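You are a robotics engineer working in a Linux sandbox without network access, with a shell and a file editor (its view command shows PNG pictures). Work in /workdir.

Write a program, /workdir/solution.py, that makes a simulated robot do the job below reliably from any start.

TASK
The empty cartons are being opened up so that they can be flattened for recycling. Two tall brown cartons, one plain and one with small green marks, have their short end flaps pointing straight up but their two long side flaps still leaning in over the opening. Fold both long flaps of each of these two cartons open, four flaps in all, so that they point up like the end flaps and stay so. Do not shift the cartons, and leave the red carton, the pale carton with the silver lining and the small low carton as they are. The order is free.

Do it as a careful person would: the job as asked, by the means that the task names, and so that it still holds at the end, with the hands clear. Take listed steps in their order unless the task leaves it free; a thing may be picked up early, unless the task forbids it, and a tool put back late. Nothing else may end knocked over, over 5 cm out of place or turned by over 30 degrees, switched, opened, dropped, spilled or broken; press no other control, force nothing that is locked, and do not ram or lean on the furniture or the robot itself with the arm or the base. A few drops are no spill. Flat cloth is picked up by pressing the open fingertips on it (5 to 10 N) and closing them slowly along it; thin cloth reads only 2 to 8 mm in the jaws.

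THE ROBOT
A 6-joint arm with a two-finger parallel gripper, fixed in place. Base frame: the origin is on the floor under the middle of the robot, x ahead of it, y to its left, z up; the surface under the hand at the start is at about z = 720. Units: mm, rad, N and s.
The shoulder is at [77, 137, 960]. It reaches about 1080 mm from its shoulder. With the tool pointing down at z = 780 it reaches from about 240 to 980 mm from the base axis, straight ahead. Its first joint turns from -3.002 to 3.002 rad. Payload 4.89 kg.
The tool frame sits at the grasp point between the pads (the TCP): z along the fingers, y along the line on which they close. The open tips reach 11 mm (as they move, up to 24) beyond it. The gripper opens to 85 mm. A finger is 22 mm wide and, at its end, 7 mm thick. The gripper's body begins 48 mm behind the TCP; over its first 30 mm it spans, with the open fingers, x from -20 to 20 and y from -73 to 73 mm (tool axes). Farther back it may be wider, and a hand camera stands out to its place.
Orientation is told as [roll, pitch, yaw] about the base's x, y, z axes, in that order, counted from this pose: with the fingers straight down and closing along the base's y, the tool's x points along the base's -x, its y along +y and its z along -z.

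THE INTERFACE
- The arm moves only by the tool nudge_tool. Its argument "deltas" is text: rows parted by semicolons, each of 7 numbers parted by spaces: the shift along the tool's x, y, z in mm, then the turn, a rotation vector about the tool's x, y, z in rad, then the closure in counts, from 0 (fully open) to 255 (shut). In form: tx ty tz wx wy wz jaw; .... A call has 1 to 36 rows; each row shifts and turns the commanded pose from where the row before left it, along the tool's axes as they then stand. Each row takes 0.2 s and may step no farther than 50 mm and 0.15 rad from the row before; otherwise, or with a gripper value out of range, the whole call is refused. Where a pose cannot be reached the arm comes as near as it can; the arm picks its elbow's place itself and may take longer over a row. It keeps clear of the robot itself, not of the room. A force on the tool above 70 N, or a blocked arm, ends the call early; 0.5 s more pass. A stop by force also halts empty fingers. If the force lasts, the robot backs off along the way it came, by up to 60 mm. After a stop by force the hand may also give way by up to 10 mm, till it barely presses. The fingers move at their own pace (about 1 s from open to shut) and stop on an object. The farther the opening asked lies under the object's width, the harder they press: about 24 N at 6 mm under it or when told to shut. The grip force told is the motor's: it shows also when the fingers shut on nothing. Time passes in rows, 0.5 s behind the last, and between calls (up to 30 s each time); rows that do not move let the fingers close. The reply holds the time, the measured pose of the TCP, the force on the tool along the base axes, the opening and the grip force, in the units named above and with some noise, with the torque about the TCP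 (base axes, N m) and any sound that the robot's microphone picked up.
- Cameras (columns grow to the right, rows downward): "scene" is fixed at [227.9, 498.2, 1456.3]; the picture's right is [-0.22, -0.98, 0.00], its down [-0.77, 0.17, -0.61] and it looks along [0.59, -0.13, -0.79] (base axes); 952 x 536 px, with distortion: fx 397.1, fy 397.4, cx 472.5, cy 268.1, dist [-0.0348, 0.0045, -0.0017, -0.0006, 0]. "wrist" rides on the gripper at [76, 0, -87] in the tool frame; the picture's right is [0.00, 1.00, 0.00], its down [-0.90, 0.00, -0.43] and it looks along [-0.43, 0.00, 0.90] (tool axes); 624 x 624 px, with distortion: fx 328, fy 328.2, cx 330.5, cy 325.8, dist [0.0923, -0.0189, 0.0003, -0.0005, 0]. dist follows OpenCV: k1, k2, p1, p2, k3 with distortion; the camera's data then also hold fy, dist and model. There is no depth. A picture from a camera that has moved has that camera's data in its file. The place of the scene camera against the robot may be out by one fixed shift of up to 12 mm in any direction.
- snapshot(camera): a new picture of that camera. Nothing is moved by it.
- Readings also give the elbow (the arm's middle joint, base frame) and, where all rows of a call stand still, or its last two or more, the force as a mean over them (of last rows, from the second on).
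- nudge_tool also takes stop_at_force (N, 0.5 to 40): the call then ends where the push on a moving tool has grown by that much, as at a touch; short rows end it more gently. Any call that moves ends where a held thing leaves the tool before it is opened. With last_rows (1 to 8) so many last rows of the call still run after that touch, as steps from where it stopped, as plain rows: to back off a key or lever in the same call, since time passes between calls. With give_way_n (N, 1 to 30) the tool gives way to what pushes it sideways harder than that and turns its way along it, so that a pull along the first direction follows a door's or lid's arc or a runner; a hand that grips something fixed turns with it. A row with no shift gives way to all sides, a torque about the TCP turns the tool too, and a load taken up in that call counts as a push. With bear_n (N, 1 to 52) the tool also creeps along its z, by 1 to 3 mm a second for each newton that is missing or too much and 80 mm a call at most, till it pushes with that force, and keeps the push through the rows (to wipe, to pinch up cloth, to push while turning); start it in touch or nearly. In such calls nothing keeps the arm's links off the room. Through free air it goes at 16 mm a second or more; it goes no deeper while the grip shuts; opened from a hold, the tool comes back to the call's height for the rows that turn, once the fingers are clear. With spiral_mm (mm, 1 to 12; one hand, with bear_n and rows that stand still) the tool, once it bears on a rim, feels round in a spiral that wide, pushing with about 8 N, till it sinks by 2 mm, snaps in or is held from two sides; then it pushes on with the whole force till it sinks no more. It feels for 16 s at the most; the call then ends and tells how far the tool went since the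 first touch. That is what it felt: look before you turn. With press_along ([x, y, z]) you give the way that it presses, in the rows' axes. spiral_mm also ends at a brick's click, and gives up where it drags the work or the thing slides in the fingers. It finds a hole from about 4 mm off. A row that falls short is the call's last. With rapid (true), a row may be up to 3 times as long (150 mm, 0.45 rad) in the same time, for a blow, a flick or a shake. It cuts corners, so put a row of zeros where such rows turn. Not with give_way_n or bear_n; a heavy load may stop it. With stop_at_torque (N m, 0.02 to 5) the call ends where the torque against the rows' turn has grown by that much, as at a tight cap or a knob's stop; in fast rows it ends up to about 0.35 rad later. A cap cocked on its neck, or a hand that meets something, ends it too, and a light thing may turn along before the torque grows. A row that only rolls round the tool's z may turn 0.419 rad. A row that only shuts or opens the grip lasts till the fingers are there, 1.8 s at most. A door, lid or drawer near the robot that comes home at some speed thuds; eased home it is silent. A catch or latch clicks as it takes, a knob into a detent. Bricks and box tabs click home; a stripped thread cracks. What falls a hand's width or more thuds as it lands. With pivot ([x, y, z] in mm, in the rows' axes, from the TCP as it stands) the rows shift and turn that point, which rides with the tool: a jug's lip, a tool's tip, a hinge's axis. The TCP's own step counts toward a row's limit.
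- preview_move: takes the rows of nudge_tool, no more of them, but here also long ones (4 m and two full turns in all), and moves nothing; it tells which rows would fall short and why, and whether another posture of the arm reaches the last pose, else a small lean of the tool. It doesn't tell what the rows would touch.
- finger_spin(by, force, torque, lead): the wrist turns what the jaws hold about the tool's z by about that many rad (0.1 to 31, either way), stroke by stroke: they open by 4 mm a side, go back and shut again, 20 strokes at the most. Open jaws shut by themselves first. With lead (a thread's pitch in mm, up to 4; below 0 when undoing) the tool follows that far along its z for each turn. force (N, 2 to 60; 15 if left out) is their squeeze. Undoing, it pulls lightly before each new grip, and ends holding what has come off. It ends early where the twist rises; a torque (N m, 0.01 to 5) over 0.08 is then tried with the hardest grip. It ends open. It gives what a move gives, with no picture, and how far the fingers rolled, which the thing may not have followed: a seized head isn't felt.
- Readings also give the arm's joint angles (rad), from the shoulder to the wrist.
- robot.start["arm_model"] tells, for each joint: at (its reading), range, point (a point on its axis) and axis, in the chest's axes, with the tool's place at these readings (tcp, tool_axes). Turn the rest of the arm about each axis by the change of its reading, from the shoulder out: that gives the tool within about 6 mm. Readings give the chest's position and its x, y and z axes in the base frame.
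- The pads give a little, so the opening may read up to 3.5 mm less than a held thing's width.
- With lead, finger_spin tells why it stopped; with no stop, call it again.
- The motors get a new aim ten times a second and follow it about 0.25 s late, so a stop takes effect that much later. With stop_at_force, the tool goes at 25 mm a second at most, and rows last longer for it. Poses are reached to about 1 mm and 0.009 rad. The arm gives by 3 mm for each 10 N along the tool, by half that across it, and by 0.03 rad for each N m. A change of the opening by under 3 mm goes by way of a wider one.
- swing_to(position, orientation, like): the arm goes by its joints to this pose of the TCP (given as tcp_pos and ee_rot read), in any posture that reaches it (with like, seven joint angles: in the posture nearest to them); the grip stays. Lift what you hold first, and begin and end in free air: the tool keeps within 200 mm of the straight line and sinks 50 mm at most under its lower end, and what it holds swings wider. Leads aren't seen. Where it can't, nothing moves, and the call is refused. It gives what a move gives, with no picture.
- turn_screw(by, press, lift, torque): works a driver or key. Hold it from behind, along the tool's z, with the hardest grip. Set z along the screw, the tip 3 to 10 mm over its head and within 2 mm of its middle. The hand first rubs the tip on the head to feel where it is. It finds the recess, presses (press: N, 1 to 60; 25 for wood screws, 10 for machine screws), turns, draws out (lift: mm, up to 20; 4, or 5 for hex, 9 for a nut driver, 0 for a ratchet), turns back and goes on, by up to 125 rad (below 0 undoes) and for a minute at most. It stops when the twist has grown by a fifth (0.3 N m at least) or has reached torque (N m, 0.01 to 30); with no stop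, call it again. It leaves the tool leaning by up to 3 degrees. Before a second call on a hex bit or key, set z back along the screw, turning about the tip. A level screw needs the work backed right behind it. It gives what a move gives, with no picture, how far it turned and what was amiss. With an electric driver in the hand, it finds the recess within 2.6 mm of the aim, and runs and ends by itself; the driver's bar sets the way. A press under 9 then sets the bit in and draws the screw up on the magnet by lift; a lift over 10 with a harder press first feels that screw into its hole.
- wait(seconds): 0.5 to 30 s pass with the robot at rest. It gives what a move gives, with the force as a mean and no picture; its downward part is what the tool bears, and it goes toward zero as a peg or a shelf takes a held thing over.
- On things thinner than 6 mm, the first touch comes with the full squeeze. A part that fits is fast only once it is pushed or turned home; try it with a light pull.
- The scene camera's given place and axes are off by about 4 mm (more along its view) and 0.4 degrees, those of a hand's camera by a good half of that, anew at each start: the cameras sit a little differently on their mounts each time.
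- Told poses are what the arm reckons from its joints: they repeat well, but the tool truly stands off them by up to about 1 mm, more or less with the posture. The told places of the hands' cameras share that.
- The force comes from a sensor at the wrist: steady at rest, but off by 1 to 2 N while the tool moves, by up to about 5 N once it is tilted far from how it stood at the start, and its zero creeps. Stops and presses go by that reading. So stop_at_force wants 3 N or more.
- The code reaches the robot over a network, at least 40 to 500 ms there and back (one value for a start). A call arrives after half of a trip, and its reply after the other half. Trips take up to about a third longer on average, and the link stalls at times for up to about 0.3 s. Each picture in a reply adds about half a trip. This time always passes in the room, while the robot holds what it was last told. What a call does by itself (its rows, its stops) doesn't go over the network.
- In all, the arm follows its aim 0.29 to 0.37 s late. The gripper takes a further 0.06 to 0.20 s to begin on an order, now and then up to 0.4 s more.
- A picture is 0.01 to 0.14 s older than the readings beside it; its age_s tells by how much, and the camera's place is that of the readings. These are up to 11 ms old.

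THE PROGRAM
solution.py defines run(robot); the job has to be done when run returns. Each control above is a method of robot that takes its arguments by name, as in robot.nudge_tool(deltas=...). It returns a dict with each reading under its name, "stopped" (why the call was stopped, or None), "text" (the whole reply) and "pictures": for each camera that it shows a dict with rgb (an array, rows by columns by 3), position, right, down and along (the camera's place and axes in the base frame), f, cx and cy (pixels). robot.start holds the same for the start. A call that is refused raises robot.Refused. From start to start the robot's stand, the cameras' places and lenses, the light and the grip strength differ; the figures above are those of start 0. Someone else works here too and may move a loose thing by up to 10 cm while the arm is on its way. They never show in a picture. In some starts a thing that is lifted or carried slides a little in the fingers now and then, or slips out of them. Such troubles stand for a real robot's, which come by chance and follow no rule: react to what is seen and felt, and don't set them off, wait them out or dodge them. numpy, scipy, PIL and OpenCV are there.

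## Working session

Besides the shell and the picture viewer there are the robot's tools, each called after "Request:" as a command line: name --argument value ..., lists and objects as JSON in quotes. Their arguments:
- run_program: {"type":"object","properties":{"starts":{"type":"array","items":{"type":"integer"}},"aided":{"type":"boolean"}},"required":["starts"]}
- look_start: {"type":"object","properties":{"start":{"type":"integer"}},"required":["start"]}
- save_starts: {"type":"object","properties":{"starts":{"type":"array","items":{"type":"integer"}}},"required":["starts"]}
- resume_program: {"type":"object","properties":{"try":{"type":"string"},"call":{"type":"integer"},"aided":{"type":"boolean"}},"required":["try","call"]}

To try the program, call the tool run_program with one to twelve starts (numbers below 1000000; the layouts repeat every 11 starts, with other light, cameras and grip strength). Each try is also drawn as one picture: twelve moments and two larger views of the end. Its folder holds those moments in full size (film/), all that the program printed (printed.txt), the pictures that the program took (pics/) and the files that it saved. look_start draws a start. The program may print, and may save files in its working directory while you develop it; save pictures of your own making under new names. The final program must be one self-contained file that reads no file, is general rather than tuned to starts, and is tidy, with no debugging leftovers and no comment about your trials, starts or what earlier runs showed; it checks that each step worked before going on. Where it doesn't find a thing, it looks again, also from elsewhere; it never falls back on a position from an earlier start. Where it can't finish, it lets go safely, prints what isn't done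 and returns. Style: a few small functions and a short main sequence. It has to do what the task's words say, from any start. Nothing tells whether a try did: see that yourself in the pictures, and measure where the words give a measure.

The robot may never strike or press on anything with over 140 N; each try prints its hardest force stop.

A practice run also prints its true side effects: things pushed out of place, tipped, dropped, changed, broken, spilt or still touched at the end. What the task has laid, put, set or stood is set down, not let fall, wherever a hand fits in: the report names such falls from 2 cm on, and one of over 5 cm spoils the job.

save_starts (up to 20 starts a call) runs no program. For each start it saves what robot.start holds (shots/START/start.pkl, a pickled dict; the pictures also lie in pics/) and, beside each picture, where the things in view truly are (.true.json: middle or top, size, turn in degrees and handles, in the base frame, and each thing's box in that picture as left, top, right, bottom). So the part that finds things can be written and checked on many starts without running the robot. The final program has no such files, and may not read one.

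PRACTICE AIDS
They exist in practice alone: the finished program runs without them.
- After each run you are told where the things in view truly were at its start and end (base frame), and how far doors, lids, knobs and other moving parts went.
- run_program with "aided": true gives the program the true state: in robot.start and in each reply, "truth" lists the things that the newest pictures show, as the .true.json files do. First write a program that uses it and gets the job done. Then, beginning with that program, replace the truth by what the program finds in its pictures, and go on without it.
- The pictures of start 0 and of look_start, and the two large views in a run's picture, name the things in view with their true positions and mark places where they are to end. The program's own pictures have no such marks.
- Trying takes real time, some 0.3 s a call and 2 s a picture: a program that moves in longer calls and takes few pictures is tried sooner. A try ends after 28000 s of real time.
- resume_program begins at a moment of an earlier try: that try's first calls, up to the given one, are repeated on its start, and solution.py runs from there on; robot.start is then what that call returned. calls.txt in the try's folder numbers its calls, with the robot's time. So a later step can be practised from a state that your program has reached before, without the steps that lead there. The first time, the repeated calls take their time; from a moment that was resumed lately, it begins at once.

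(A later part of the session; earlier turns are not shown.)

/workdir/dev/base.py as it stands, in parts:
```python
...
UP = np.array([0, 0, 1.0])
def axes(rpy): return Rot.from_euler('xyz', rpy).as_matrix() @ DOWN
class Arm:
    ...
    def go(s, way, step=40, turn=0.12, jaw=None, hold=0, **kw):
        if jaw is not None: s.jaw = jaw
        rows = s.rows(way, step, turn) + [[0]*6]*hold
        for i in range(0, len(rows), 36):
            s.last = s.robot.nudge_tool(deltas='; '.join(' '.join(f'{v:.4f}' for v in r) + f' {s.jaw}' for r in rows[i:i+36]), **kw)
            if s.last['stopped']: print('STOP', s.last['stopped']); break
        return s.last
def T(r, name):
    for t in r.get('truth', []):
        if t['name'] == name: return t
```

```bash
cd /workdir; cat runs/002_start0/printed.txt | cut -c1-330; ls -R runs/002_start0; cat runs/002_start0/calls.txt | cut -c1-200; python3 -c "
import cv2, numpy as np,glob
f=sorted(glob.glob('runs/002_start0/pics/*wrist.png'));print(f)
ims=[cv2.imread(x) for x in f[-4:]]
cv2.imwrite('pics/m.png',np.vstack([np.hstack(ims[:2]),np.hstack(ims[2:])]))
"
```

```text
dict_keys(['stopped', 'text', 'time', 'tcp_pos', 'ee_rot', 'wrist_force', 'moment', 'width', 'grip_force', 'joint angles', 'elbow', 'chest position', 'chest axes', 'truth', 'pictures', 'arm_model'])
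<class 'list'> 10
time: 2.5
tcp_pos: [668.7, 356.4, 1171.2]
ee_rot: [0.0, -0.002, 0.504]
wrist_force: [-0.3, 0.4, 0.4]
moment: [-0.05, -0.05, -0.02]
width: 85.2
grip_force: 0.1
joint angles: [0.339, 0.513, 0.0, 0.845, 1.361, 1.571, -0.166]
elbow: [255.2, 75.9, 1329.9]
joints allow a turn about the tool's z of: [3.142, -2.793]
chest position: [0.0, -0.1, 959.9]
chest axes: [[1.0, 0.0001, 0.0], [-0.0001, 1.0, 0.0], [0.0, 0.0, 1.0]]
dict_keys(['stopped', 'text', 'time', 'tcp_pos', 'ee_rot', 'wrist_force', 'moment', 'width', 'grip_force', 'joint angles', 'elbow', "joints allow a turn about the tool's z of", 'chest position', 'chest axes', 'truth', 'pictures']) []
want [ 668.95378528  356.35381257 1171.        ]
dict_keys(['stopped', 'text', 'taken', 'truth', 'pictures'])
time: 4.6
tcp_pos: [704.2, 375.6, 1070.9]
ee_rot: [-0.003, 0.004, 0.503]
wrist_force: [-0.2, 0.0, 0.2]
moment: [-0.01, -0.03, 0.01]
width: 0.0
grip_force: 16.9
joint angles: [0.349, 0.607, 0.0, 0.953, 1.559, 1.574, -0.155]
elbow: [286.0, 89.0, 1308.9]
joints allow a turn about the tool's z of: [3.142, -2.793]
chest position: [0.0, -0.1, 959.9]
chest axes: [[1.0, 0.0, 0.0], [0.0, 1.0, 0.0], [0.0, 0.0, 1.0]]
dict_keys(['stopped', 'text', 'time', 'tcp_pos', 'ee_rot', 'wrist_force', 'moment', 'width', 'grip_force', 'joint angles', 'elbow', "joints allow a turn about the tool's z of", 'chest position', 'chest axes', 'truth', 'pictures']) []
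want [ 703.97689264  375.67690628 1071.        ]
dict_keys(['stopped', 'text', 'taken', 'truth', 'pictures'])
time: 7.4
tcp_pos: [437.7, 591.5, 1181.4]
ee_rot: [-0.002, -0.006, 0.723]
wrist_force: [0.6, -0.2, -0.1]
moment: [0.04, 0.09, -0.01]
width: 84.8
grip_force: 0.1
joint angles: [0.812, 0.508, 0.0, 0.827, 1.339, 1.573, 0.089]
elbow: [197.0, 155.0, 1331.1]
joints allow a turn about the tool's z of: [2.967, -3.142]
chest position: [0.0, -0.1, 959.9]
chest axes: [[1.0, 0.0001, 0.0], [-0.0001, 1.0, 0.0], [0.0, 0.0, 1.0]]
dict_keys(['stopped', 'text', 'time', 'tcp_pos', 'ee_rot', 'wrist_force', 'moment', 'width', 'grip_force', 'joint angles', 'elbow', "joints allow a turn about the tool's z of", 'chest position', 'chest axes', 'truth', 'pictures']) []
want [ 438.44291865  591.64976841 1181.        ]
dict_keys(['stopped', 'text', 'taken', 'truth', 'pictures'])
time: 8.9
tcp_pos: [468.4, 618.1, 1080.8]
ee_rot: [0.009, 0.002, 0.723]
wrist_force: [0.4, -0.1, 1.0]
moment: [0.02, 0.06, 0.0]
width: 0.0
grip_force: 1.5
joint angles: [0.803, 0.59, 0.0, 0.955, 1.545, 1.562, 0.08]
elbow: [219.1, 175.0, 1312.8]
joints allow a turn about the tool's z of: [2.967, -3.142]
chest position: [0.0, -0.1, 959.9]
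chest axes: [[1.0, 0.0, 0.0], [0.0, 1.0, 0.0], [0.0, 0.0, 1.0]]
dict_keys(['stopped', 'text', 'time', 'tcp_pos', 'ee_rot', 'wrist_force', 'moment', 'width', 'grip_force', 'joint angles', 'elbow', "joints allow a turn about the tool's z of", 'chest position', 'chest axes', 'truth', 'pictures']) []
want [ 468.47145932  618.0748842  1081.        ]
dict_keys(['stopped', 'text', 'taken', 'truth', 'pictures'])
{'name': 'foil-lined carton side panel', 'centre': [669.0, 481.0, 801.0], 'handles': [[669.0, 481.0, 860.0]], 'moves': 'turns', 'axis': [0.0, 0.0, 1.0], 'pivot': [585.0, 407.0, 800.0], 'now': -0.0, 'shut_open': [0.0, 88.0]}
{'name': 'foil-lined carton top back flap', 'centre': [711.0, 613.0, 912.0], 'handles': [[713.0, 615.0, 934.0]], 'moves': 'turns', 'axis': [0.67, -0.75, 0.0], 'pivot': [706.0, 609.0, 877.0], 'now': -9.0, 'shut_open': [90.0, 0.0]}
{'name': 'foil-lined carton top front flap', 'centre': [522.0, 444.0, 906.0], 'handles': [[512.0, 436.0, 924.0]], 'moves': 'turns', 'axis': [-0.67, 0.75, 0.0], 'pivot': [537.0, 458.0, 877.0], 'now': -35.0, 'shut_open': [90.0, 0.0]}
{'name': 'foil-lined carton top left flap', 'centre': [592.0, 566.0, 903.0], 'handles': [[604.0, 553.0, 918.0]], 'moves': 'turns', 'axis': [0.75, 0.67, 0.0], 'pivot': [575.0, 586.0, 880.0], 'now': 50.0, 'shut_open': [90.0, 0.0]}
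{'name': 'foil-lined carton top right flap', 'centre': [649.0, 503.0, 897.0], 'handles': [[635.0, 518.0, 908.0]], 'moves': 'turns', 'axis': [-0.75, -0.67, 0.0], 'pivot': [669.0, 481.0, 880.0], 'now': 61.1, 'shut_open': [90.0, 0.0]}
{'name': 'green-marked carton', 'centre': [405.0, 561.0, 822.0], 'size': [153.0, 3.0, 192.0], 'yaw': -48.0, 'tilt': 0, 'foot_top_z': [725.0, 918.0]}
{'name': 'green-marked carton far side panel', 'centre': [447.0, 703.0, 822.0], 'moves': 'turns', 'axis': [0.0, 0.0, 1.0], 'pivot': [355.0, 620.0, 821.0], 'now': 0.0, 'shut_open': [0.0, 88.0]}
{'name': 'green-marked carton side panel', 'centre': [550.0, 586.0, 822.0], 'handles': [[550.0, 586.0, 901.0]], 'moves': 'turns', 'axis': [0.0, 0.0, 1.0], 'pivot': [457.0, 505.0, 821.0], 'now': -0.0, 'shut_open': [0.0, 88.0]}
{'name': 'green-marked carton top back flap', 'centre': [593.0, 727.0, 956.0], 'handles': [[593.0, 728.0, 983.0]], 'moves': 'turns', 'axis': [0.66, -0.75, 0.0], 'pivot': [592.0, 727.0, 918.0], 'now': -1.0, 'shut_open': [90.0, 0.0]}
{'name': 'green-marked carton top front flap', 'centre': [404.0, 561.0, 956.0], 'handles': [[404.0, 561.0, 983.0]], 'moves': 'turns', 'axis': [-0.66, 0.75, 0.0], 'pivot': [405.0, 561.0, 918.0], 'now': -1.0, 'shut_open': [90.0, 0.0]}
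{'name': 'green-marked carton top left flap', 'centre': [465.0, 682.0, 949.0], 'handles': [[477.0, 668.0, 967.0]], 'moves': 'turns', 'axis': [0.75, 0.66, 0.0], 'pivot': [447.0, 703.0, 921.0], 'now': 45.0, 'shut_open': [90.0, 0.0]}
{'name': 'green-marked carton top right flap', 'centre': [532.0, 606.0, 949.0], 'handles': [[520.0, 620.0, 967.0]], 'moves': 'turns', 'axis': [-0.75, -0.66, 0.0], 'pivot': [550.0, 586.0, 921.0], 'now': 45.0, 'shut_open': [90.0, 0.0]}
{'name': 'plain carton', 'centre': [645.0, 343.0, 817.0], 'size': [146.0, 3.0, 182.0], 'yaw': -61.0, 'tilt': 0, 'foot_top_z': [725.0, 908.0]}
{'name': 'plain carton end panel', 'centre': [833.0, 447.0, 817.0], 'moves': 'turns', 'axis': [0.0, 0.0, 1.0], 'pivot': [867.0, 383.0, 816.0], 'now': 0.0, 'shut_open': [0.0, 88.0]}
{'name': 'plain carton far side panel', 'centre': [703.0, 460.0, 817.0], 'moves': 'turns', 'axis': [0.0, 0.0, 1.0], 'pivot': [611.0, 408.0, 816.0], 'now': 0.0, 'shut_open': [0.0, 88.0]}
{'name': 'plain carton side panel', 'centre': [775.0, 330.0, 817.0], 'handles': [[775.0, 330.0, 891.0]], 'moves': 'turns', 'axis': [0.0, 0.0, 1.0], 'pivot': [682.0, 280.0, 816.0], 'now': -0.0, 'shut_open': [0.0, 88.0]}
{'name': 'plain carton top back flap', 'centre': [837.0, 450.0, 944.0], 'handles': [[840.0, 452.0, 969.0]], 'moves': 'turns', 'axis': [0.48, -0.87, 0.0], 'pivot': [833.0, 447.0, 908.0], 'now': -8.0, 'shut_open': [90.0, 0.0]}
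{'name': 'plain carton top front flap', 'centre': [646.0, 344.0, 945.0], 'handles': [[646.0, 344.0, 969.0]], 'moves': 'turns', 'axis': [-0.48, 0.87, 0.0], 'pivot': [645.0, 343.0, 908.0], 'now': 1.5, 'shut_open': [90.0, 0.0]}
{'name': 'plain carton top left flap', 'centre': [715.0, 438.0, 937.0], 'handles': [[724.0, 422.0, 955.0]], 'moves': 'turns', 'axis': [0.87, 0.48, 0.0], 'pivot': [703.0, 460.0, 911.0], 'now': 45.0, 'shut_open': [90.0, 0.0]}
{'name': 'plain carton top right flap', 'centre': [762.0, 353.0, 937.0], 'handles': [[754.0, 368.0, 955.0]], 'moves': 'turns', 'axis': [-0.87, -0.48, 0.0], 'pivot': [775.0, 330.0, 911.0], 'now': 45.0, 'shut_open': [90.0, 0.0]}
{'name': 'red carton side panel', 'centre': [394.0, 693.0, 808.0], 'handles': [[394.0, 693.0, 874.0]], 'moves': 'turns', 'axis': [0.0, 0.0, 1.0], 'pivot': [304.0, 597.0, 807.0], 'now': -0.0, 'shut_open': [0.0, 88.0]}
{'name': 'red carton top back flap', 'centre': [427.0, 873.0, 933.0], 'handles': [[438.0, 885.0, 965.0]], 'moves': 'turns', 'axis': [0.74, -0.67, 0.0], 'pivot': [411.0, 856.0, 891.0], 'now': -28.1, 'shut_open': [90.0, 0.0]}
{'name': 'red carton top front flap', 'centre': [208.0, 632.0, 920.0], 'handles': [[189.0, 611.0, 942.0]], 'moves': 'turns', 'axis': [-0.74, 0.67, 0.0], 'pivot': [233.0, 660.0, 891.0], 'now': -52.1, 'shut_open': [90.0, 0.0]}
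{'name': 'red carton top left flap', 'centre': [267.0, 808.0, 937.0], 'handles': [[279.0, 797.0, 969.0]], 'moves': 'turns', 'axis': [0.67, 0.74, 0.0], 'pivot': [251.0, 823.0, 894.0], 'now': 27.0, 'shut_open': [90.0, 0.0]}
{'name': 'red carton top right flap', 'centre': [366.0, 718.0, 925.0], 'handles': [[346.0, 736.0, 948.0]], 'moves': 'turns', 'axis': [-0.67, -0.74, 0.0], 'pivot': [394.0, 693.0, 894.0], 'now': 50.2, 'shut_open': [90.0, 0.0]}
{'name': 'small carton top left flap', 'centre': [806.0, 254.0, 889.0], 'handles': [[802.0, 256.0, 910.0]], 'moves': 'turns', 'axis': [0.54, 0.84, 0.0], 'pivot': [812.0, 250.0, 855.0], 'now': -12.0, 'shut_open': [90.0, 0.0]}
{'name': 'teal mailing bag', 'centre': [694.0, 731.0, 1169.0], 'corners': [[832.0, 605.0, 1191.0], [622.0, 852.0, 1157.0], [572.0, 797.0, 1158.0], [817.0, 593.0, 1189.0]], 'top_z': 1239.0}
runs/002_start0:
calls.txt
film
film.png
pics
printed.txt
solution.py

runs/002_start0/film:
00_0s.png
01_0s.png
02_7s.png
03_7s.png
04_7s.png
05_7s.png
06_9s.png
07_9s.png
08_9s.png
09_9s.png
10_9s.png
11_9s.png

runs/002_start0/pics:
000_scene.json
000_scene.png
000_wrist.json
000_wrist.png
002_wrist.json
002_wrist.png
004_wrist.json
004_wrist.png
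007_wrist.json
007_wrist.png
009_wrist.json
009_wrist.png
010_scene.json
010_scene.png
1 2.5 s nudge_tool
2 2.6 s snapshot
3 4.6 s nudge_tool
4 4.7 s snapshot
5 7.4 s nudge_tool
6 7.5 s snapshot
7 8.9 s nudge_tool
8 9.0 s snapshot
9 9.2 s snapshot
['runs/002_start0/pics/000_wrist.png', 'runs/002_start0/pics/002_wrist.png', 'runs/002_start0/pics/004_wrist.png', 'runs/002_start0/pics/007_wrist.png', 'runs/002_start0/pics/009_wrist.png']
```

View /workdir/pics/m.png

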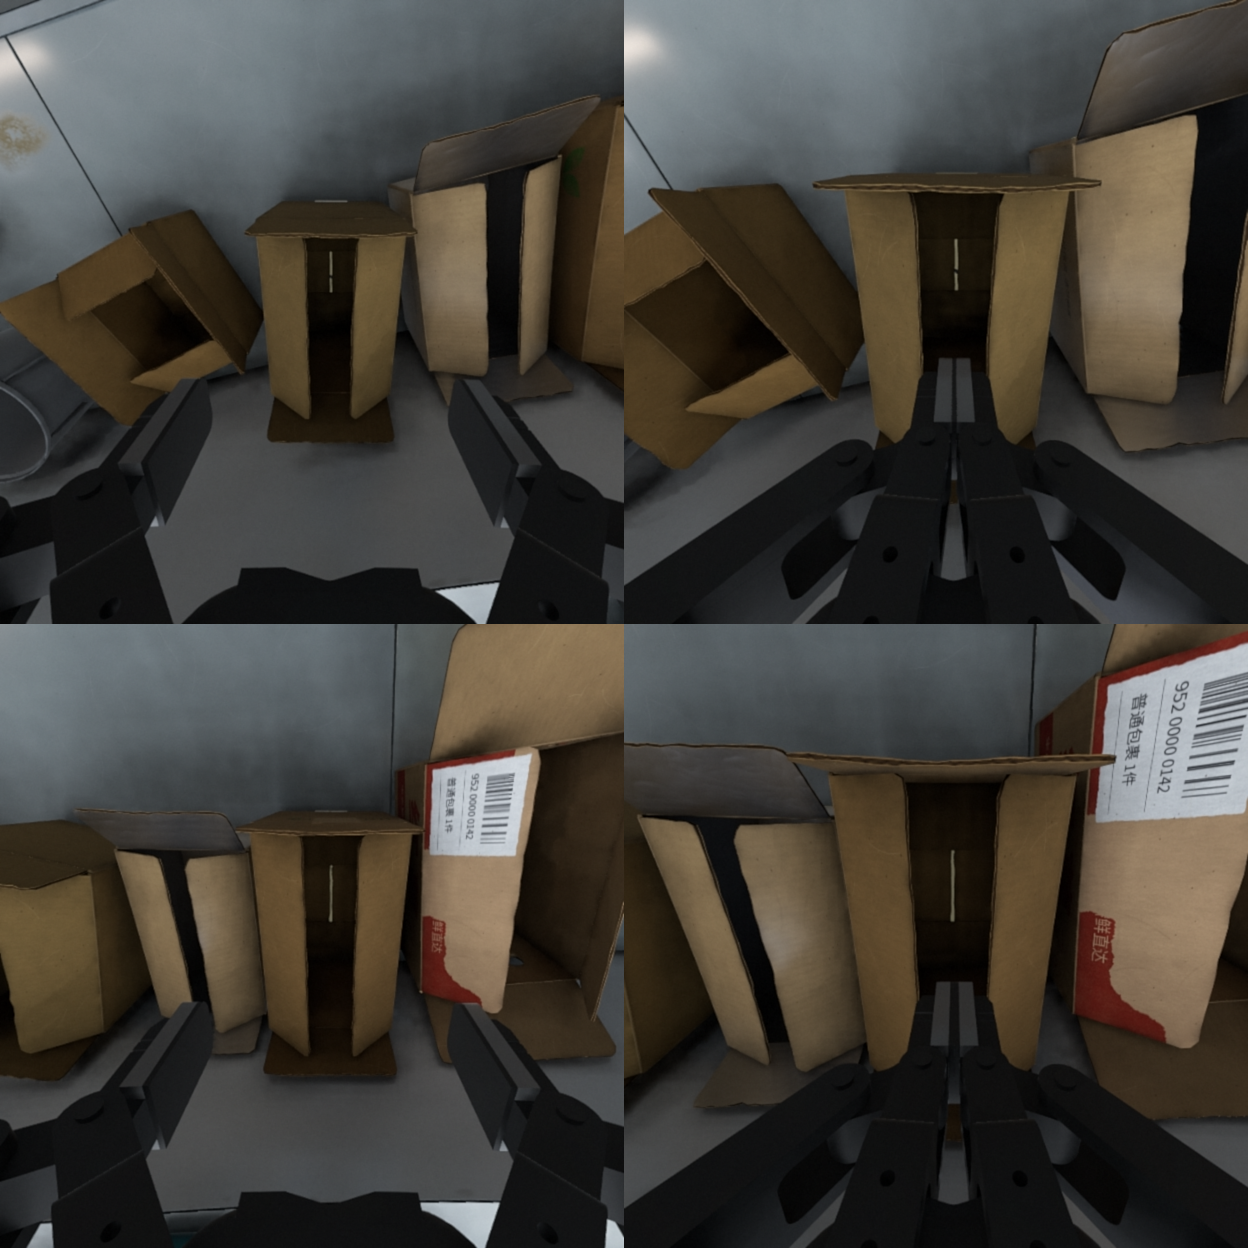

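```bash
cd /workdir; cat dev/base.py > solution.py; cat >> solution.py <<'EOF'
def state(r, c):
    l = T(r, c + ' carton top left flap'); q = T(r, c + ' carton top right flap')
    return f"t={r.get('time')} L {l['now']} {l['pivot']} R {q['now']} {q['pivot']} F {r.get('wrist_force')}"
def run(robot):
    a = Arm(robot)
    for c, L in [('plain', 72), ('green-marked', 77)]:
        l = T(robot.start, c + ' carton top left flap'); r = T(robot.start, c + ' carton top right flap')
        ctr = (np.array(l['pivot']) + r['pivot']) / 2; ax = np.array(l['axis']); ax /= np.linalg.norm(ax)
        W = np.linalg.norm(np.array(l['pivot']) - r['pivot']) / 2
        n = np.cross(UP, ax)
        R = axes([0, 0, np.arctan2(ax[1], ax[0])])
        def P(y, z): return ctr + n * y + UP * (z + 24)
        a.go([(P(0, 150), R)], jaw=255, hold=3)
        for side in (1, -1):
            def arc(deg):
                t = np.radians(deg); rad = L - 16
                if deg > 0: return P(side * (W - L * np.sin(t) - 9), L * np.cos(t) - 16)
                return P(side * (W - rad * np.sin(t) - 9), rad * np.cos(t))
            a.go([(P(0, 100), R), (P(0, L * .707 - 16), R)], step=20, hold=2)
            print(c, side, 'in', state(a.last, c))
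            cur = 45
            for goal in ([0, -15, -30, -45] if side == 1 else [-25, -25, -40, -55]):
                for d in np.arange(cur, goal - 1, -10 if goal == 0 else -5)[::1]:
                    a.go([(arc(d), R)], step=8, hold=2)
                    print('   at', d, state(a.last, c))
                a.go([(arc(goal), R)], step=8, hold=2)
                s = robot.snapshot(camera='wrist')
                print('  goal', goal, state(s, c))
                a.go([(arc(d), R) for d in np.arange(goal, 41, 10)], step=12, hold=2)
                s = robot.snapshot(camera='wrist')
                print('  released', state(s, c))
                robot.wait(seconds=5)
                s = robot.snapshot(camera='wrist')
                print('  5 s later', state(s, c))
                cur = 20
            a.go([(P(0, 100), R)], step=20)
        a.go([(P(0, 200) - ax * 60, R)], jaw=0)
        robot.snapshot(camera='wrist')
        break
    robot.wait(seconds=30)
    s = robot.snapshot(camera='scene')
    print('end', state(s, c))
EOF
```

```text
(no output)
```

Request:
run_program --starts '[0]' --aided true

```text
start 0: the program ran to its end; ended at 256 s after 149 calls; force stops 0; side effects: none; picture: runs/003_start0/film.png
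truly, at the start (base frame, mm): plain carton top left flap middle [715.0, 438.0, 937.0], turned to 45.0 degrees (shut 90.0, open 0.0); plain carton top right flap middle [762.0, 353.0, 937.0], turned to 45.0 degrees (shut 90.0, open 0.0); green-marked carton top left flap middle [465.0, 682.0, 949.0], turned to 45.0 degrees (shut 90.0, open 0.0); green-marked carton top right flap middle [532.0, 606.0, 949.0], turned to 45.0 degrees (shut 90.0, open 0.0); plain carton top front flap middle [646.0, 344.0, 945.0], turned to 1.5 degrees (shut 90.0, open 0.0); small carton top front flap middle [830.0, 150.0, 875.0], turned to 48.0 degrees (shut 90.0, open 0.0); small carton top left flap middle [806.0, 254.0, 889.0], turned to -12.0 degrees (shut 90.0, open 0.0); small carton middle [816.0, 129.0, 789.0], turned -33.0 degrees; plain carton middle [645.0, 343.0, 817.0], turned -61.0 degrees; small carton top right flap middle [937.0, 168.0, 887.0], turned to -20.0 degrees (shut 90.0, open 0.0)
truly, at the end (base frame, mm): plain carton top left flap middle [697.0, 472.0, 946.0], turned to -21.0 degrees (shut 90.0, open 0.0); plain carton top right flap middle [787.0, 308.0, 938.0], turned to -43.5 degrees (shut 90.0, open 0.0); green-marked carton top left flap middle [465.0, 682.0, 949.0], turned to 45.0 degrees (shut 90.0, open 0.0); green-marked carton top right flap middle [532.0, 606.0, 949.0], turned to 45.0 degrees (shut 90.0, open 0.0); plain carton top front flap middle [646.0, 343.0, 945.0], turned to 1.3 degrees (shut 90.0, open 0.0); plain carton top back flap middle [838.0, 450.0, 944.0], turned to -8.9 degrees (shut 90.0, open 0.0); foil-lined carton top right flap middle [649.0, 503.0, 897.0], turned to 61.1 degrees (shut 90.0, open 0.0); foil-lined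 carton top front flap middle [522.0, 444.0, 906.0], turned to -35.0 degrees (shut 90.0, open 0.0); small carton top left flap middle [806.0, 254.0, 889.0], turned to -12.0 degrees (shut 90.0, open 0.0); foil-lined carton top left flap middle [592.0, 566.0, 903.0], turned to 50.0 degrees (shut 90.0, open 0.0); plain carton middle [645.0, 343.0, 817.0], turned -61.0 degrees; plain carton side panel middle [775.0, 330.0, 817.0], turned to -0.0 degrees (shut 0.0, open 88.0); plain carton far side panel middle [703.0, 460.0, 817.0], turned to 0.0 degrees (shut 0.0, open 88.0); foil-lined carton top back flap middle [711.0, 613.0, 912.0], turned to -9.0 degrees (shut 90.0, open 0.0); foil-lined carton side panel middle [669.0, 481.0, 801.0], turned to -0.0 degrees (shut 0.0, open 88.0); small carton top back flap middle [909.0, 273.0, 873.0], turned to 52.0 degrees (shut 90.0, open 0.0)
truly, parts that move: plain carton top left flap turns from 90 (shut) to 0 (open) degrees: 45 at the start, -42.3 to 45 on the way, -21 at the end; plain carton top right flap turns from 90 (shut) to 0 (open) degrees: 45 at the start, -53.4 to 46 on the way, -43.5 at the end; green-marked carton top left flap turns from 90 (shut) to 0 (open) degrees: 45 at the start, 45 to 45 on the way, 45 at the end; green-marked carton top right flap turns from 90 (shut) to 0 (open) degrees: 45 at the start, 45 to 45 on the way, 45 at the end; plain carton top front flap turns from 90 (shut) to 0 (open) degrees: 1.5 at the start, 1.1 to 1.5 on the way, 1.3 at the end; small carton top front flap turns from 90 (shut) to 0 (open) degrees: 48 at the start, 48 to 48 on the way, 48 at the end; small carton top left flap turns from 90 (shut) to 0 (open) degrees: -12 at the start, -12 to -12 on the way, -12 at the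 end; small carton top right flap turns from 90 (shut) to 0 (open) degrees: -20 at the start, -20 to -20 on the way, -20 at the end
21.8 [704.0, 459.0, 912.0] R -24.0 [776.0, 329.0, 911.0] F [0.3, 0.8, -0.2]
   at -30 t=175.5 L -21.7 [704.0, 459.0, 912.0] R -28.5 [776.0, 329.0, 911.0] F [-0.2, 0.5, 0.0]
   at -35 t=176.9 L -21.7 [704.0, 459.0, 912.0] R -33.1 [776.0, 329.0, 911.0] F [-0.3, 1.1, 0.7]
   at -40 t=178.2 L -21.6 [704.0, 459.0, 912.0] R -37.7 [776.0, 329.0, 911.0] F [0.0, 1.5, -0.3]
  goal -40 t=None L -21.5 [703.0, 459.0, 912.0] R -37.4 [776.0, 329.0, 911.0] F None
  released t=None L -21.5 [703.0, 460.0, 911.0] R -23.6 [775.0, 330.0, 911.0] F None
  5 s later t=None L -21.5 [703.0, 460.0, 911.0] R -23.6 [775.0, 330.0, 911.0] F None
   at 20 t=191.3 L -21.5 [703.0, 460.0, 911.0] R -23.6 [775.0, 330.0, 911.0] F [0.5, 1.2, -0.1]
   at 15 t=192.6 L -21.5 [703.0, 460.0, 911.0] R -23.6 [775.0, 330.0, 911.0] F [0.3, 0.5, -0.7]
   at 10 t=193.9 L -21.5 [703.0, 460.0, 911.0] R -23.6 [775.0, 330.0, 911.0] F [0.4, 0.7, -0.3]
   at 5 t=195.3 L -21.5 [703.0, 460.0, 911.0] R -23.6 [775.0, 330.0, 911.0] F [-0.3, 1.1, 0.2]
   at 0 t=196.6 L -21.5 [703.0, 460.0, 911.0] R -23.6 [775.0, 330.0, 911.0] F [-0.3, -0.2, -0.2]
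   at -5 t=197.9 L -21.5 [703.0, 460.0, 911.0] R -23.6 [775.0, 330.0, 911.0] F [0.0, 0.9, 0.2]
   at -10 t=199.3 L -21.5 [703.0, 460.0, 911.0] R -23.6 [775.0, 330.0, 911.0] F [0.1, 0.6, 0.2]
   at -15 t=200.6 L -21.5 [703.0, 460.0, 911.0] R -23.6 [775.0, 330.0, 911.0] F [-0.2, 0.7, -0.2]
   at -20 t=201.9 L -21.5 [703.0, 460.0, 911.0] R -23.6 [775.0, 330.0, 911.0] F [0.1, 0.8, 0.1]
   at -25 t=203.2 L -21.4 [703.0, 460.0, 912.0] R -24.4 [776.0, 329.0, 911.0] F [0.1, -0.5, -0.6]
   at -30 t=204.6 L -21.4 [704.0, 459.0, 912.0] R -28.3 [776.0, 329.0, 911.0] F [0.3, 0.9, -0.3]
   at -35 t=205.9 L -21.3 [704.0, 459.0, 912.0] R -33.2 [776.0, 329.0, 911.0] F [0.6, 1.2, 0.3]
   at -40 t=207.2 L -21.3 [704.0, 459.0, 912.0] R -37.5 [776.0, 329.0, 911.0] F [0.0, 0.8, 0.1]
   at -45 t=208.6 L -21.2 [703.0, 459.0, 912.0] R -42.5 [776.0, 329.0, 911.0] F [-0.1, 0.9, -0.2]
   at -50 t=209.9 L -21.1 [704.0, 459.0, 912.0] R -46.4 [776.0, 329.0, 911.0] F [0.3, 0.4, 0.1]
   at -55 t=211.2 L -21.1 [703.0, 459.0, 912.0] R -53.4 [776.0, 329.0, 911.0] F [-0.1, 0.3, 0.3]
  goal -55 t=None L -21.0 [703.0, 459.0, 912.0] R -53.1 [776.0, 329.0, 911.0] F None
  released t=None L -21.0 [703.0, 460.0, 911.0] R -43.5 [775.0, 330.0, 911.0] F None
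  5 s later t=None L -21.0 [703.0, 460.0, 911.0] R -43.5 [775.0, 330.0, 911.0] F None
end t=None L -21.0 [703.0, 460.0, 911.0] R -43.5 [775.0, 330.0, 911.0] F None
```

```bash
cd /workdir; cat runs/003_start0/printed.txt | sed 's/\.0//g' | head -96
```

```text
plain 1 in t=5.8 L 45 [703, 460, 911] R 45 [775, 330, 911] F [0.1, 0.5, 0.1]
   at 45 t=7.4 L 41.8 [702, 462, 911] R 45 [774, 332, 912] F [0.4, -0.4, -0.1]
   at 35 t=8.9 L 31 [702, 461, 911] R 45 [775, 331, 912] F [0.5, -0.3, -0.2]
   at 25 t=10.4 L 21.6 [702, 461, 911] R 45.1 [775, 331, 912] F [0.5, -0.5, -0.2]
   at 15 t=12 L 12.2 [702, 462, 911] R 45.1 [774, 331, 912] F [0.3, 0.3, 0]
   at 5 t=13.5 L 3.6 [702, 462, 911] R 45.1 [774, 332, 912] F [0.9, -0.7, -0.4]
  goal 0 t=None L -2.5 [702, 462, 911] R 45.2 [774, 332, 912] F None
  released t=None L 19.9 [703, 460, 911] R 45.2 [775, 330, 911] F None
  5 s later t=None L 19.9 [703, 460, 911] R 45.2 [775, 330, 911] F None
   at 20 t=25.8 L 16.9 [702, 462, 911] R 45.2 [774, 331, 912] F [0, 0.1, -0.6]
   at 15 t=27.1 L 12.7 [702, 461, 911] R 45.2 [774, 331, 912] F [0, 0.3, 0.1]
   at 10 t=28.4 L 8.1 [702, 462, 911] R 45.3 [774, 332, 912] F [0.1, -0.3, -0.1]
   at 5 t=29.8 L 2.6 [702, 462, 911] R 45.3 [774, 332, 912] F [0.3, -0.2, -0.3]
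   at 0 t=31.1 L -1.5 [702, 462, 911] R 45.3 [774, 332, 912] F [0, 0.3, -0.4]
   at -5 t=32.4 L -5.6 [702, 462, 911] R 45.4 [774, 332, 912] F [0.8, -0.4, -0.4]
   at -10 t=33.7 L -10.8 [702, 462, 911] R 45.4 [774, 332, 912] F [0.9, 0, 0]
   at -15 t=35.1 L -14.1 [702, 462, 911] R 45.4 [774, 332, 912] F [0.1, -0.6, 0.8]
  goal -15 t=None L -14.5 [702, 462, 911] R 45.4 [774, 332, 912] F None
  released t=None L 7.3 [703, 461, 911] R 45.5 [775, 330, 911] F None
  5 s later t=None L 7.3 [703, 461, 911] R 45.5 [775, 330, 911] F None
   at 20 t=47.1 L 7.3 [703, 461, 911] R 45.5 [775, 330, 911] F [0.8, 0.2, -0.5]
   at 15 t=48.5 L 7.3 [703, 461, 911] R 45.5 [775, 330, 911] F [0.7, -0.4, -0.5]
   at 10 t=49.8 L 7.1 [703, 461, 911] R 45.5 [775, 331, 912] F [0.7, -0.4, -0.3]
   at 5 t=51.1 L 2.6 [702, 462, 911] R 45.5 [774, 331, 912] F [-0.3, -0.5, 0]
   at 0 t=52.5 L -2 [702, 462, 911] R 45.5 [774, 332, 912] F [1.1, -0.6, -0.1]
   at -5 t=53.8 L -6.4 [702, 462, 911] R 45.6 [774, 331, 912] F [0.4, -0.1, -0.5]
   at -10 t=55.1 L -9.8 [702, 462, 911] R 45.6 [774, 332, 912] F [0, -0.1, -0.3]
   at -15 t=56.5 L -14.6 [702, 462, 911] R 45.6 [774, 332, 912] F [0.4, -0.7, -0.3]
   at -20 t=57.8 L -19.1 [702, 462, 911] R 45.6 [774, 332, 912] F [1, -0.2, -0.4]
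   at -25 t=59.1 L -22.8 [702, 462, 911] R 45.7 [774, 332, 912] F [0.1, -0.9, -0.2]
   at -30 t=60.5 L -27.9 [702, 462, 911] R 45.7 [774, 332, 912] F [0.6, 0.2, -0.6]
  goal -30 t=None L -27.6 [702, 462, 911] R 45.7 [774, 332, 912] F None
  released t=None L -10.7 [703, 461, 911] R 45.7 [775, 330, 911] F None
  5 s later t=None L -10.7 [703, 461, 911] R 45.7 [775, 330, 911] F None
   at 20 t=73.4 L -10.7 [703, 461, 911] R 45.7 [775, 330, 911] F [-0.3, -0.1, -0.5]
   at 15 t=74.8 L -10.7 [703, 461, 911] R 45.7 [775, 330, 911] F [0.4, 0, -0.4]
   at 10 t=76.1 L -10.7 [703, 461, 911] R 45.7 [775, 330, 911] F [0.2, -0.4, -0.7]
   at 5 t=77.4 L -10.7 [703, 461, 911] R 45.7 [775, 330, 911] F [0.3, -0.1, -0.8]
   at 0 t=78.7 L -10.7 [703, 461, 911] R 45.7 [775, 330, 911] F [0.2, 0.5, 0]
   at -5 t=80.1 L -10.7 [703, 461, 911] R 45.7 [775, 330, 911] F [0.1, 0.1, 0.1]
   at -10 t=81.4 L -11 [702, 462, 911] R 45.7 [774, 331, 912] F [0.6, -0.6, 0.1]
   at -15 t=82.7 L -14.5 [702, 462, 911] R 45.8 [774, 331, 912] F [0, -0.2, -0.5]
   at -20 t=84.1 L -19 [702, 462, 911] R 45.8 [774, 332, 912] F [0, -0.3, 0.1]
   at -25 t=85.4 L -23.2 [702, 462, 911] R 45.8 [774, 332, 912] F [-0.4, -0.2, -0.6]
   at -30 t=86.8 L -27.2 [702, 462, 911] R 45.8 [774, 332, 912] F [0.5, 0.2, -0.1]
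   at -35 t=88.1 L -32.6 [702, 462, 911] R 45.9 [774, 331, 912] F [0.5, 0.2, -0.6]
   at -40 t=89.4 L -36.7 [702, 462, 911] R 45.9 [774, 332, 912] F [0.6, 0, 0.3]
   at -45 t=90.8 L -42.3 [702, 462, 911] R 45.9 [774, 331, 912] F [0.2, -0.1, -0.1]
  goal -45 t=None L -40.9 [702, 462, 911] R 46 [774, 332, 912] F None
  released t=None L -29.6 [703, 461, 911] R 46 [775, 330, 911] F None
  5 s later t=None L -29.6 [703, 461, 911] R 46 [775, 330, 911] F None
plain -1 in t=105.5 L -29.6 [703, 461, 911] R 46 [775, 330, 911] F [-0.1, 0.5, -0.2]
   at 45 t=107 L -25.1 [703, 460, 912] R 39.2 [775, 330, 911] F [0, 0.5, -0.2]
   at 40 t=108.3 L -25.1 [703, 460, 912] R 35.1 [775, 330, 911] F [0.2, 0.7, -0.1]
   at 35 t=109.7 L -24.6 [703, 460, 912] R 29.9 [775, 330, 911] F [0.2, 1, -0.5]
   at 30 t=111 L -24.4 [703, 460, 912] R 25.2 [775, 330, 911] F [0.1, 0.8, -0.3]
   at 25 t=112.3 L -24.2 [703, 460, 912] R 20.6 [775, 330, 911] F [0.4, 0.2, 0.1]
   at 20 t=113.6 L -24.1 [703, 460, 912] R 16.3 [775, 330, 911] F [-0.4, 0.5, -0.2]
   at 15 t=115 L -23.9 [703, 459, 912] R 11.8 [776, 329, 911] F [-0.1, 1.3, -0.1]
   at 10 t=116.3 L -23.8 [703, 459, 912] R 6.8 [776, 329, 911] F [-0.6, 0.7, -0.7]
   at 5 t=117.6 L -23.6 [703, 459, 912] R 2.3 [776, 329, 911] F [0.2, 0.9, -0.4]
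   at 0 t=119 L -23.4 [703, 459, 912] R -3.3 [776, 329, 911] F [-0.1, 0.7, -0.6]
   at -5 t=120.3 L -23.2 [704, 459, 912] R -6.6 [776, 329, 911] F [-0.5, 0.3, 0]
   at -10 t=121.6 L -23.1 [704, 459, 912] R -11 [776, 329, 911] F [0, 0.9, 0.3]
   at -15 t=122.9 L -22.9 [704, 459, 912] R -15.4 [776, 329, 911] F [0.1, 0.8, 0]
   at -20 t=124.3 L -22.8 [703, 459, 912] R -20 [776, 329, 911] F [0.3, 0.1, 0]
   at -25 t=125.6 L -22.7 [703, 459, 912] R -24.7 [776, 329, 911] F [-0.3, 0.7, 0]
  goal -25 t=None L -22.6 [704, 459, 912] R -23.2 [776, 329, 911] F None
  released t=None L -22.5 [703, 461, 911] R -6.4 [775, 330, 911] F None
  5 s later t=None L -22.5 [703, 461, 911] R -6.4 [775, 330, 911] F None
   at 20 t=137.9 L -22.5 [703, 461, 911] R -6.4 [775, 330, 911] F [-0.7, 0.2, -0.5]
   at 15 t=139.2 L -22.5 [703, 461, 911] R -6.4 [775, 330, 911] F [-0.1, 0.9, -0.6]
   at 10 t=140.5 L -22.5 [703, 461, 911] R -6.4 [775, 330, 911] F [-0.7, 0.7, 0.1]
   at 5 t=141.9 L -22.5 [703, 461, 911] R -6.4 [775, 330, 911] F [0.7, 0.9, 0]
   at 0 t=143.2 L -22.5 [703, 461, 911] R -6.4 [775, 330, 911] F [-0.3, 0.4, -0.2]
   at -5 t=144.5 L -22.5 [703, 460, 912] R -7.8 [776, 329, 911] F [-0.3, 1, -1]
   at -10 t=145.9 L -22.4 [703, 459, 912] R -11.3 [776, 329, 911] F [-0.4, 0.8, -0.3]
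   at -15 t=147.2 L -22.4 [703, 459, 912] R -15.6 [776, 329, 911] F [-0.2, 1.2, -0.6]
   at -20 t=148.5 L -22.3 [703, 459, 912] R -20.2 [776, 329, 911] F [0.1, 0.7, 0.1]
   at -25 t=149.8 L -22.2 [704, 459, 912] R -23.2 [776, 329, 911] F [-0.5, 0.9, -0.2]
  goal -25 t=None L -22.2 [704, 459, 912] R -24 [776, 329, 911] F None
  released t=None L -22.1 [703, 460, 911] R -6.4 [775, 330, 911] F None
  5 s later t=None L -22.1 [703, 460, 911] R -6.4 [775, 330, 911] F None
   at 20 t=162.2 L -22.1 [703, 460, 911] R -6.4 [775, 330, 911] F [-0.2, 0.8, -0.2]
   at 15 t=163.6 L -22.1 [703, 460, 911] R -6.4 [775, 330, 911] F [-0.2, 0.6, -0.5]
   at 10 t=164.9 L -22.1 [703, 460, 911] R -6.4 [775, 330, 911] F [-0.2, 0.8, 0.2]
   at 5 t=166.2 L -22.1 [703, 460, 911] R -6.4 [775, 330, 911] F [0.3, 0.7, -0.2]
   at 0 t=167.5 L -22.1 [703, 460, 911] R -6.4 [775, 330, 911] F [0, 0.5, 0]
   at -5 t=168.8 L -22.1 [703, 459, 912] R -6.6 [776, 329, 911] F [0.6, 1, -0.3]
   at -10 t=170.2 L -22 [703, 459, 912] R -11.7 [776, 329, 911] F [-0.6, 0.9, 0.4]
   at -15 t=171.5 L -21.9 [704, 459, 912] R -15.6 [776, 329, 911] F [-0.1, 1.4, 0.5]
   at -20 t=172.9 L -21.9 [703, 459, 912] R -19.3 [776, 329, 911] F [-0.4, 0.8, 0.1]
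   at -25 t=174.2 L -21.8 [704, 459, 912] R -24 [776, 329, 911] F [0.3, 0.8, -0.2]
   at -30 t=175.5 L -21.7 [704, 459, 912] R -28.5 [776, 329, 911] F [-0.2, 0.5, 0]
   at -35 t=176.9 L -21.7 [704, 459, 912] R -33.1 [776, 329, 911] F [-0.3, 1.1, 0.7]
   at -40 t=178.2 L -21.6 [704, 459, 912] R -37.7 [776, 329, 911] F [0, 1.5, -0.3]
```

View /workdir/runs/003_start0/film.png

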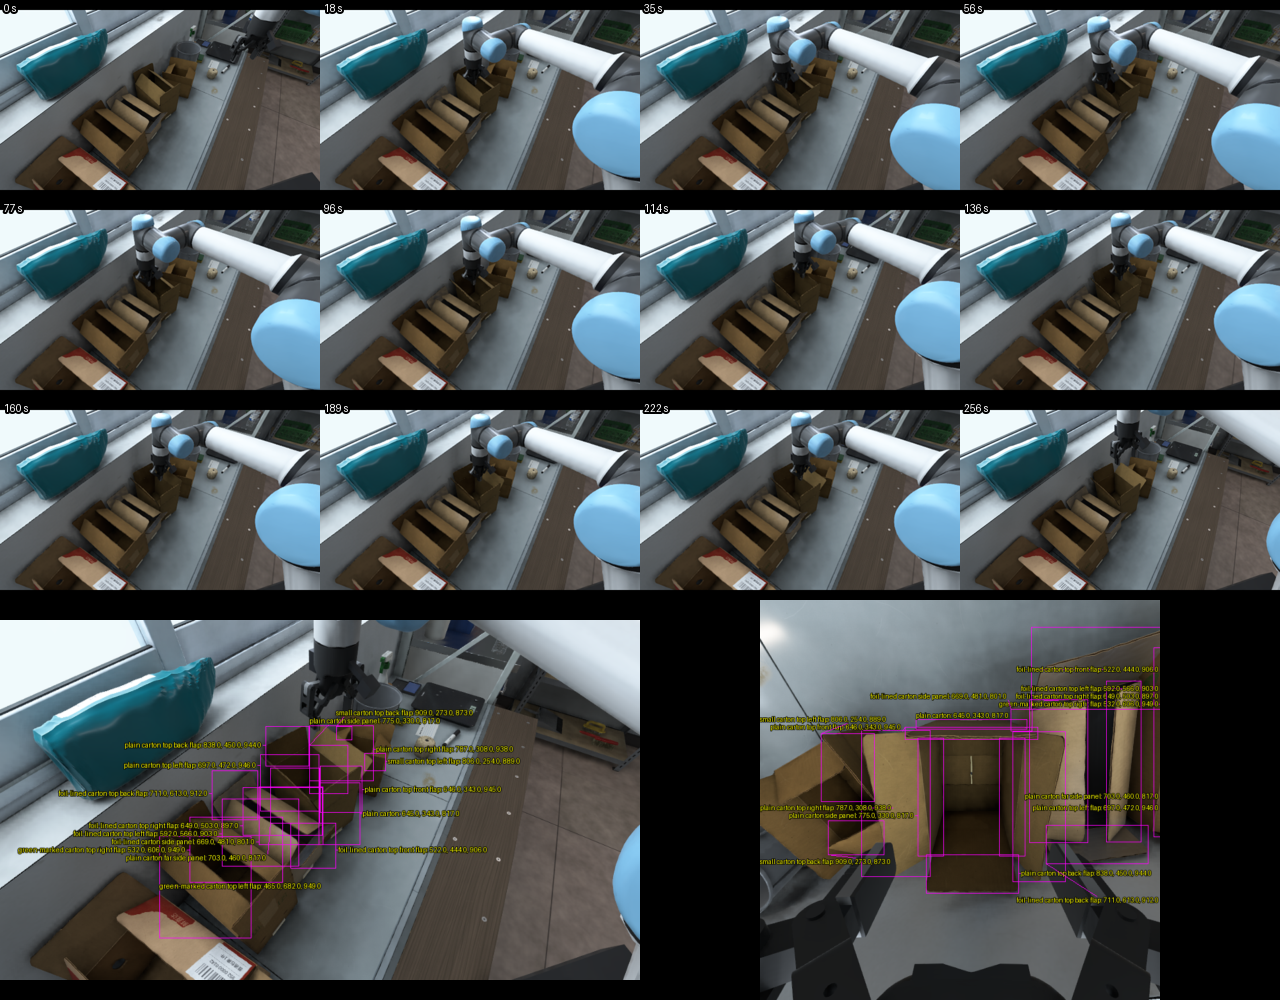

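```bash
cd /workdir; cat > dev/c1.py <<'EOF'
import pickle, cv2, numpy as np
def rays(pic, uv):
    K = np.array([[pic['f'],0,pic['cx']],[0,pic.get('fy',pic['f']),pic['cy']],[0,0,1]])
    n = cv2.undistortPoints(np.float32(uv).reshape(-1,1,2), K, np.array(pic.get('dist',np.zeros(5)),float)).reshape(-1,2)
    return n[:,:1]*pic['right']+n[:,1:]*pic['down']+pic['along']
def card(rgb):
    im = cv2.GaussianBlur(rgb.astype(np.float32),(0,0),1.2)+4
    lg = np.log(im)
    warm = lg[...,0]-lg[...,2]; red = lg[...,0]-lg[...,1]
    grey = (np.abs(warm)<0.35)&(im.mean(2)>40)&(im.max(2)<250)
    warm -= np.median(warm[grey]); red -= np.median(red[grey])
    return (warm>0.55)&(red>0.1*warm)&(red<0.55*warm)
out=[]
for i in range(20):
    s=pickle.load(open(f'shots/{i}/start.pkl','rb')); p=s['pictures']['scene']; w=s['pictures']['wrist']
    m=card(p['rgb']); v,u=np.nonzero(m); d=rays(p,np.c_[u,v]); t=(860-p['position'][2])/d[:,2]; q=p['position']+t[:,None]*d
    ok=(t>0)&(np.hypot(q[:,0],q[:,1])<1200)
    wt=(t**2/np.abs(d[:,2]))[ok]
    print(i,ok.sum(),np.median(q[ok],0).round(),np.average(q[ok],0,wt).round(), w['cx'],w['cy'],w['dist'], w['rgb'].mean().round())
    im=p['rgb'].copy(); im[v[ok],u[ok]]=(255,0,255); im[v[~ok],u[~ok]]=(0,255,0)
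    out.append(cv2.resize(im[...,::-1],(476,268),interpolation=cv2.INTER_AREA))
cv2.imwrite('pics/m.png',np.vstack([np.hstack(out[4*r:4*r+4]) for r in range(5)]))
EOF
python3 dev/c1.py
```

```text
0 59861 [539. 632. 860.] [689. 468. 860.] 330.5 325.8 [ 0.0923 -0.0189  0.0003 -0.0005  0.    ] 68.0
1 29159 [612. 613. 860.] [776. 491. 860.] 330.5 325.8 [ 0.0923 -0.0189  0.0003 -0.0005  0.    ] 72.0
2 19541 [658. 398. 860.] [636. 566. 860.] 330.5 325.8 [ 0.0923 -0.0189  0.0003 -0.0005  0.    ] 79.0
3 21598 [544. 503. 860.] [594. 554. 860.] 330.5 325.8 [ 0.0923 -0.0189  0.0003 -0.0005  0.    ] 86.0
4 13852 [686. 491. 860.] [632. 634. 860.] 330.5 325.8 [ 0.0923 -0.0189  0.0003 -0.0005  0.    ] 93.0
5 17979 [737. 329. 860.] [652. 559. 860.] 330.5 325.8 [ 0.0923 -0.0189  0.0003 -0.0005  0.    ] 76.0
6 59599 [561. 642. 860.] [705. 449. 860.] 330.5 325.8 [ 0.0923 -0.0189  0.0003 -0.0005  0.    ] 75.0
7 32195 [752. 486. 860.] [821. 324. 860.] 330.5 325.8 [ 0.0923 -0.0189  0.0003 -0.0005  0.    ] 81.0
8 15214 [654. 416. 860.] [656. 527. 860.] 330.5 325.8 [ 0.0923 -0.0189  0.0003 -0.0005  0.    ] 63.0
9 67183 [633. 582. 860.] [744. 423. 860.] 330.5 325.8 [ 0.0923 -0.0189  0.0003 -0.0005  0.    ] 98.0
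10 43450 [684. 583. 860.] [815. 381. 860.] 330.5 325.8 [ 0.0923 -0.0189  0.0003 -0.0005  0.    ] 70.0
11 65022 [656. 532. 860.] [686. 460. 860.] 330.5 325.8 [ 0.0923 -0.0189  0.0003 -0.0005  0.    ] 79.0
12 41503 [590. 640. 860.] [756. 453. 860.] 330.5 325.8 [ 0.0923 -0.0189  0.0003 -0.0005  0.    ] 90.0
13 28724 [740. 331. 860.] [651. 556. 860.] 330.5 325.8 [ 0.0923 -0.0189  0.0003 -0.0005  0.    ] 87.0
14 29080 [627. 568. 860.] [727. 423. 860.] 330.5 325.8 [ 0.0923 -0.0189  0.0003 -0.0005  0.    ] 78.0
15 33760 [603. 587. 860.] [704. 505. 860.] 330.5 325.8 [ 0.0923 -0.0189  0.0003 -0.0005  0.    ] 82.0
16 25610 [728. 373. 860.] [628. 586. 860.] 330.5 325.8 [ 0.0923 -0.0189  0.0003 -0.0005  0.    ] 75.0
17 65174 [537. 620. 860.] [658. 502. 860.] 330.5 325.8 [ 0.0923 -0.0189  0.0003 -0.0005  0.    ] 69.0
18 21102 [728. 409. 860.] [662. 564. 860.] 330.5 325.8 [ 0.0923 -0.0189  0.0003 -0.0005  0.    ] 63.0
19 51693 [541. 662. 860.] [699. 547. 860.] 330.5 325.8 [ 0.0923 -0.0189  0.0003 -0.0005  0.    ] 86.0
```

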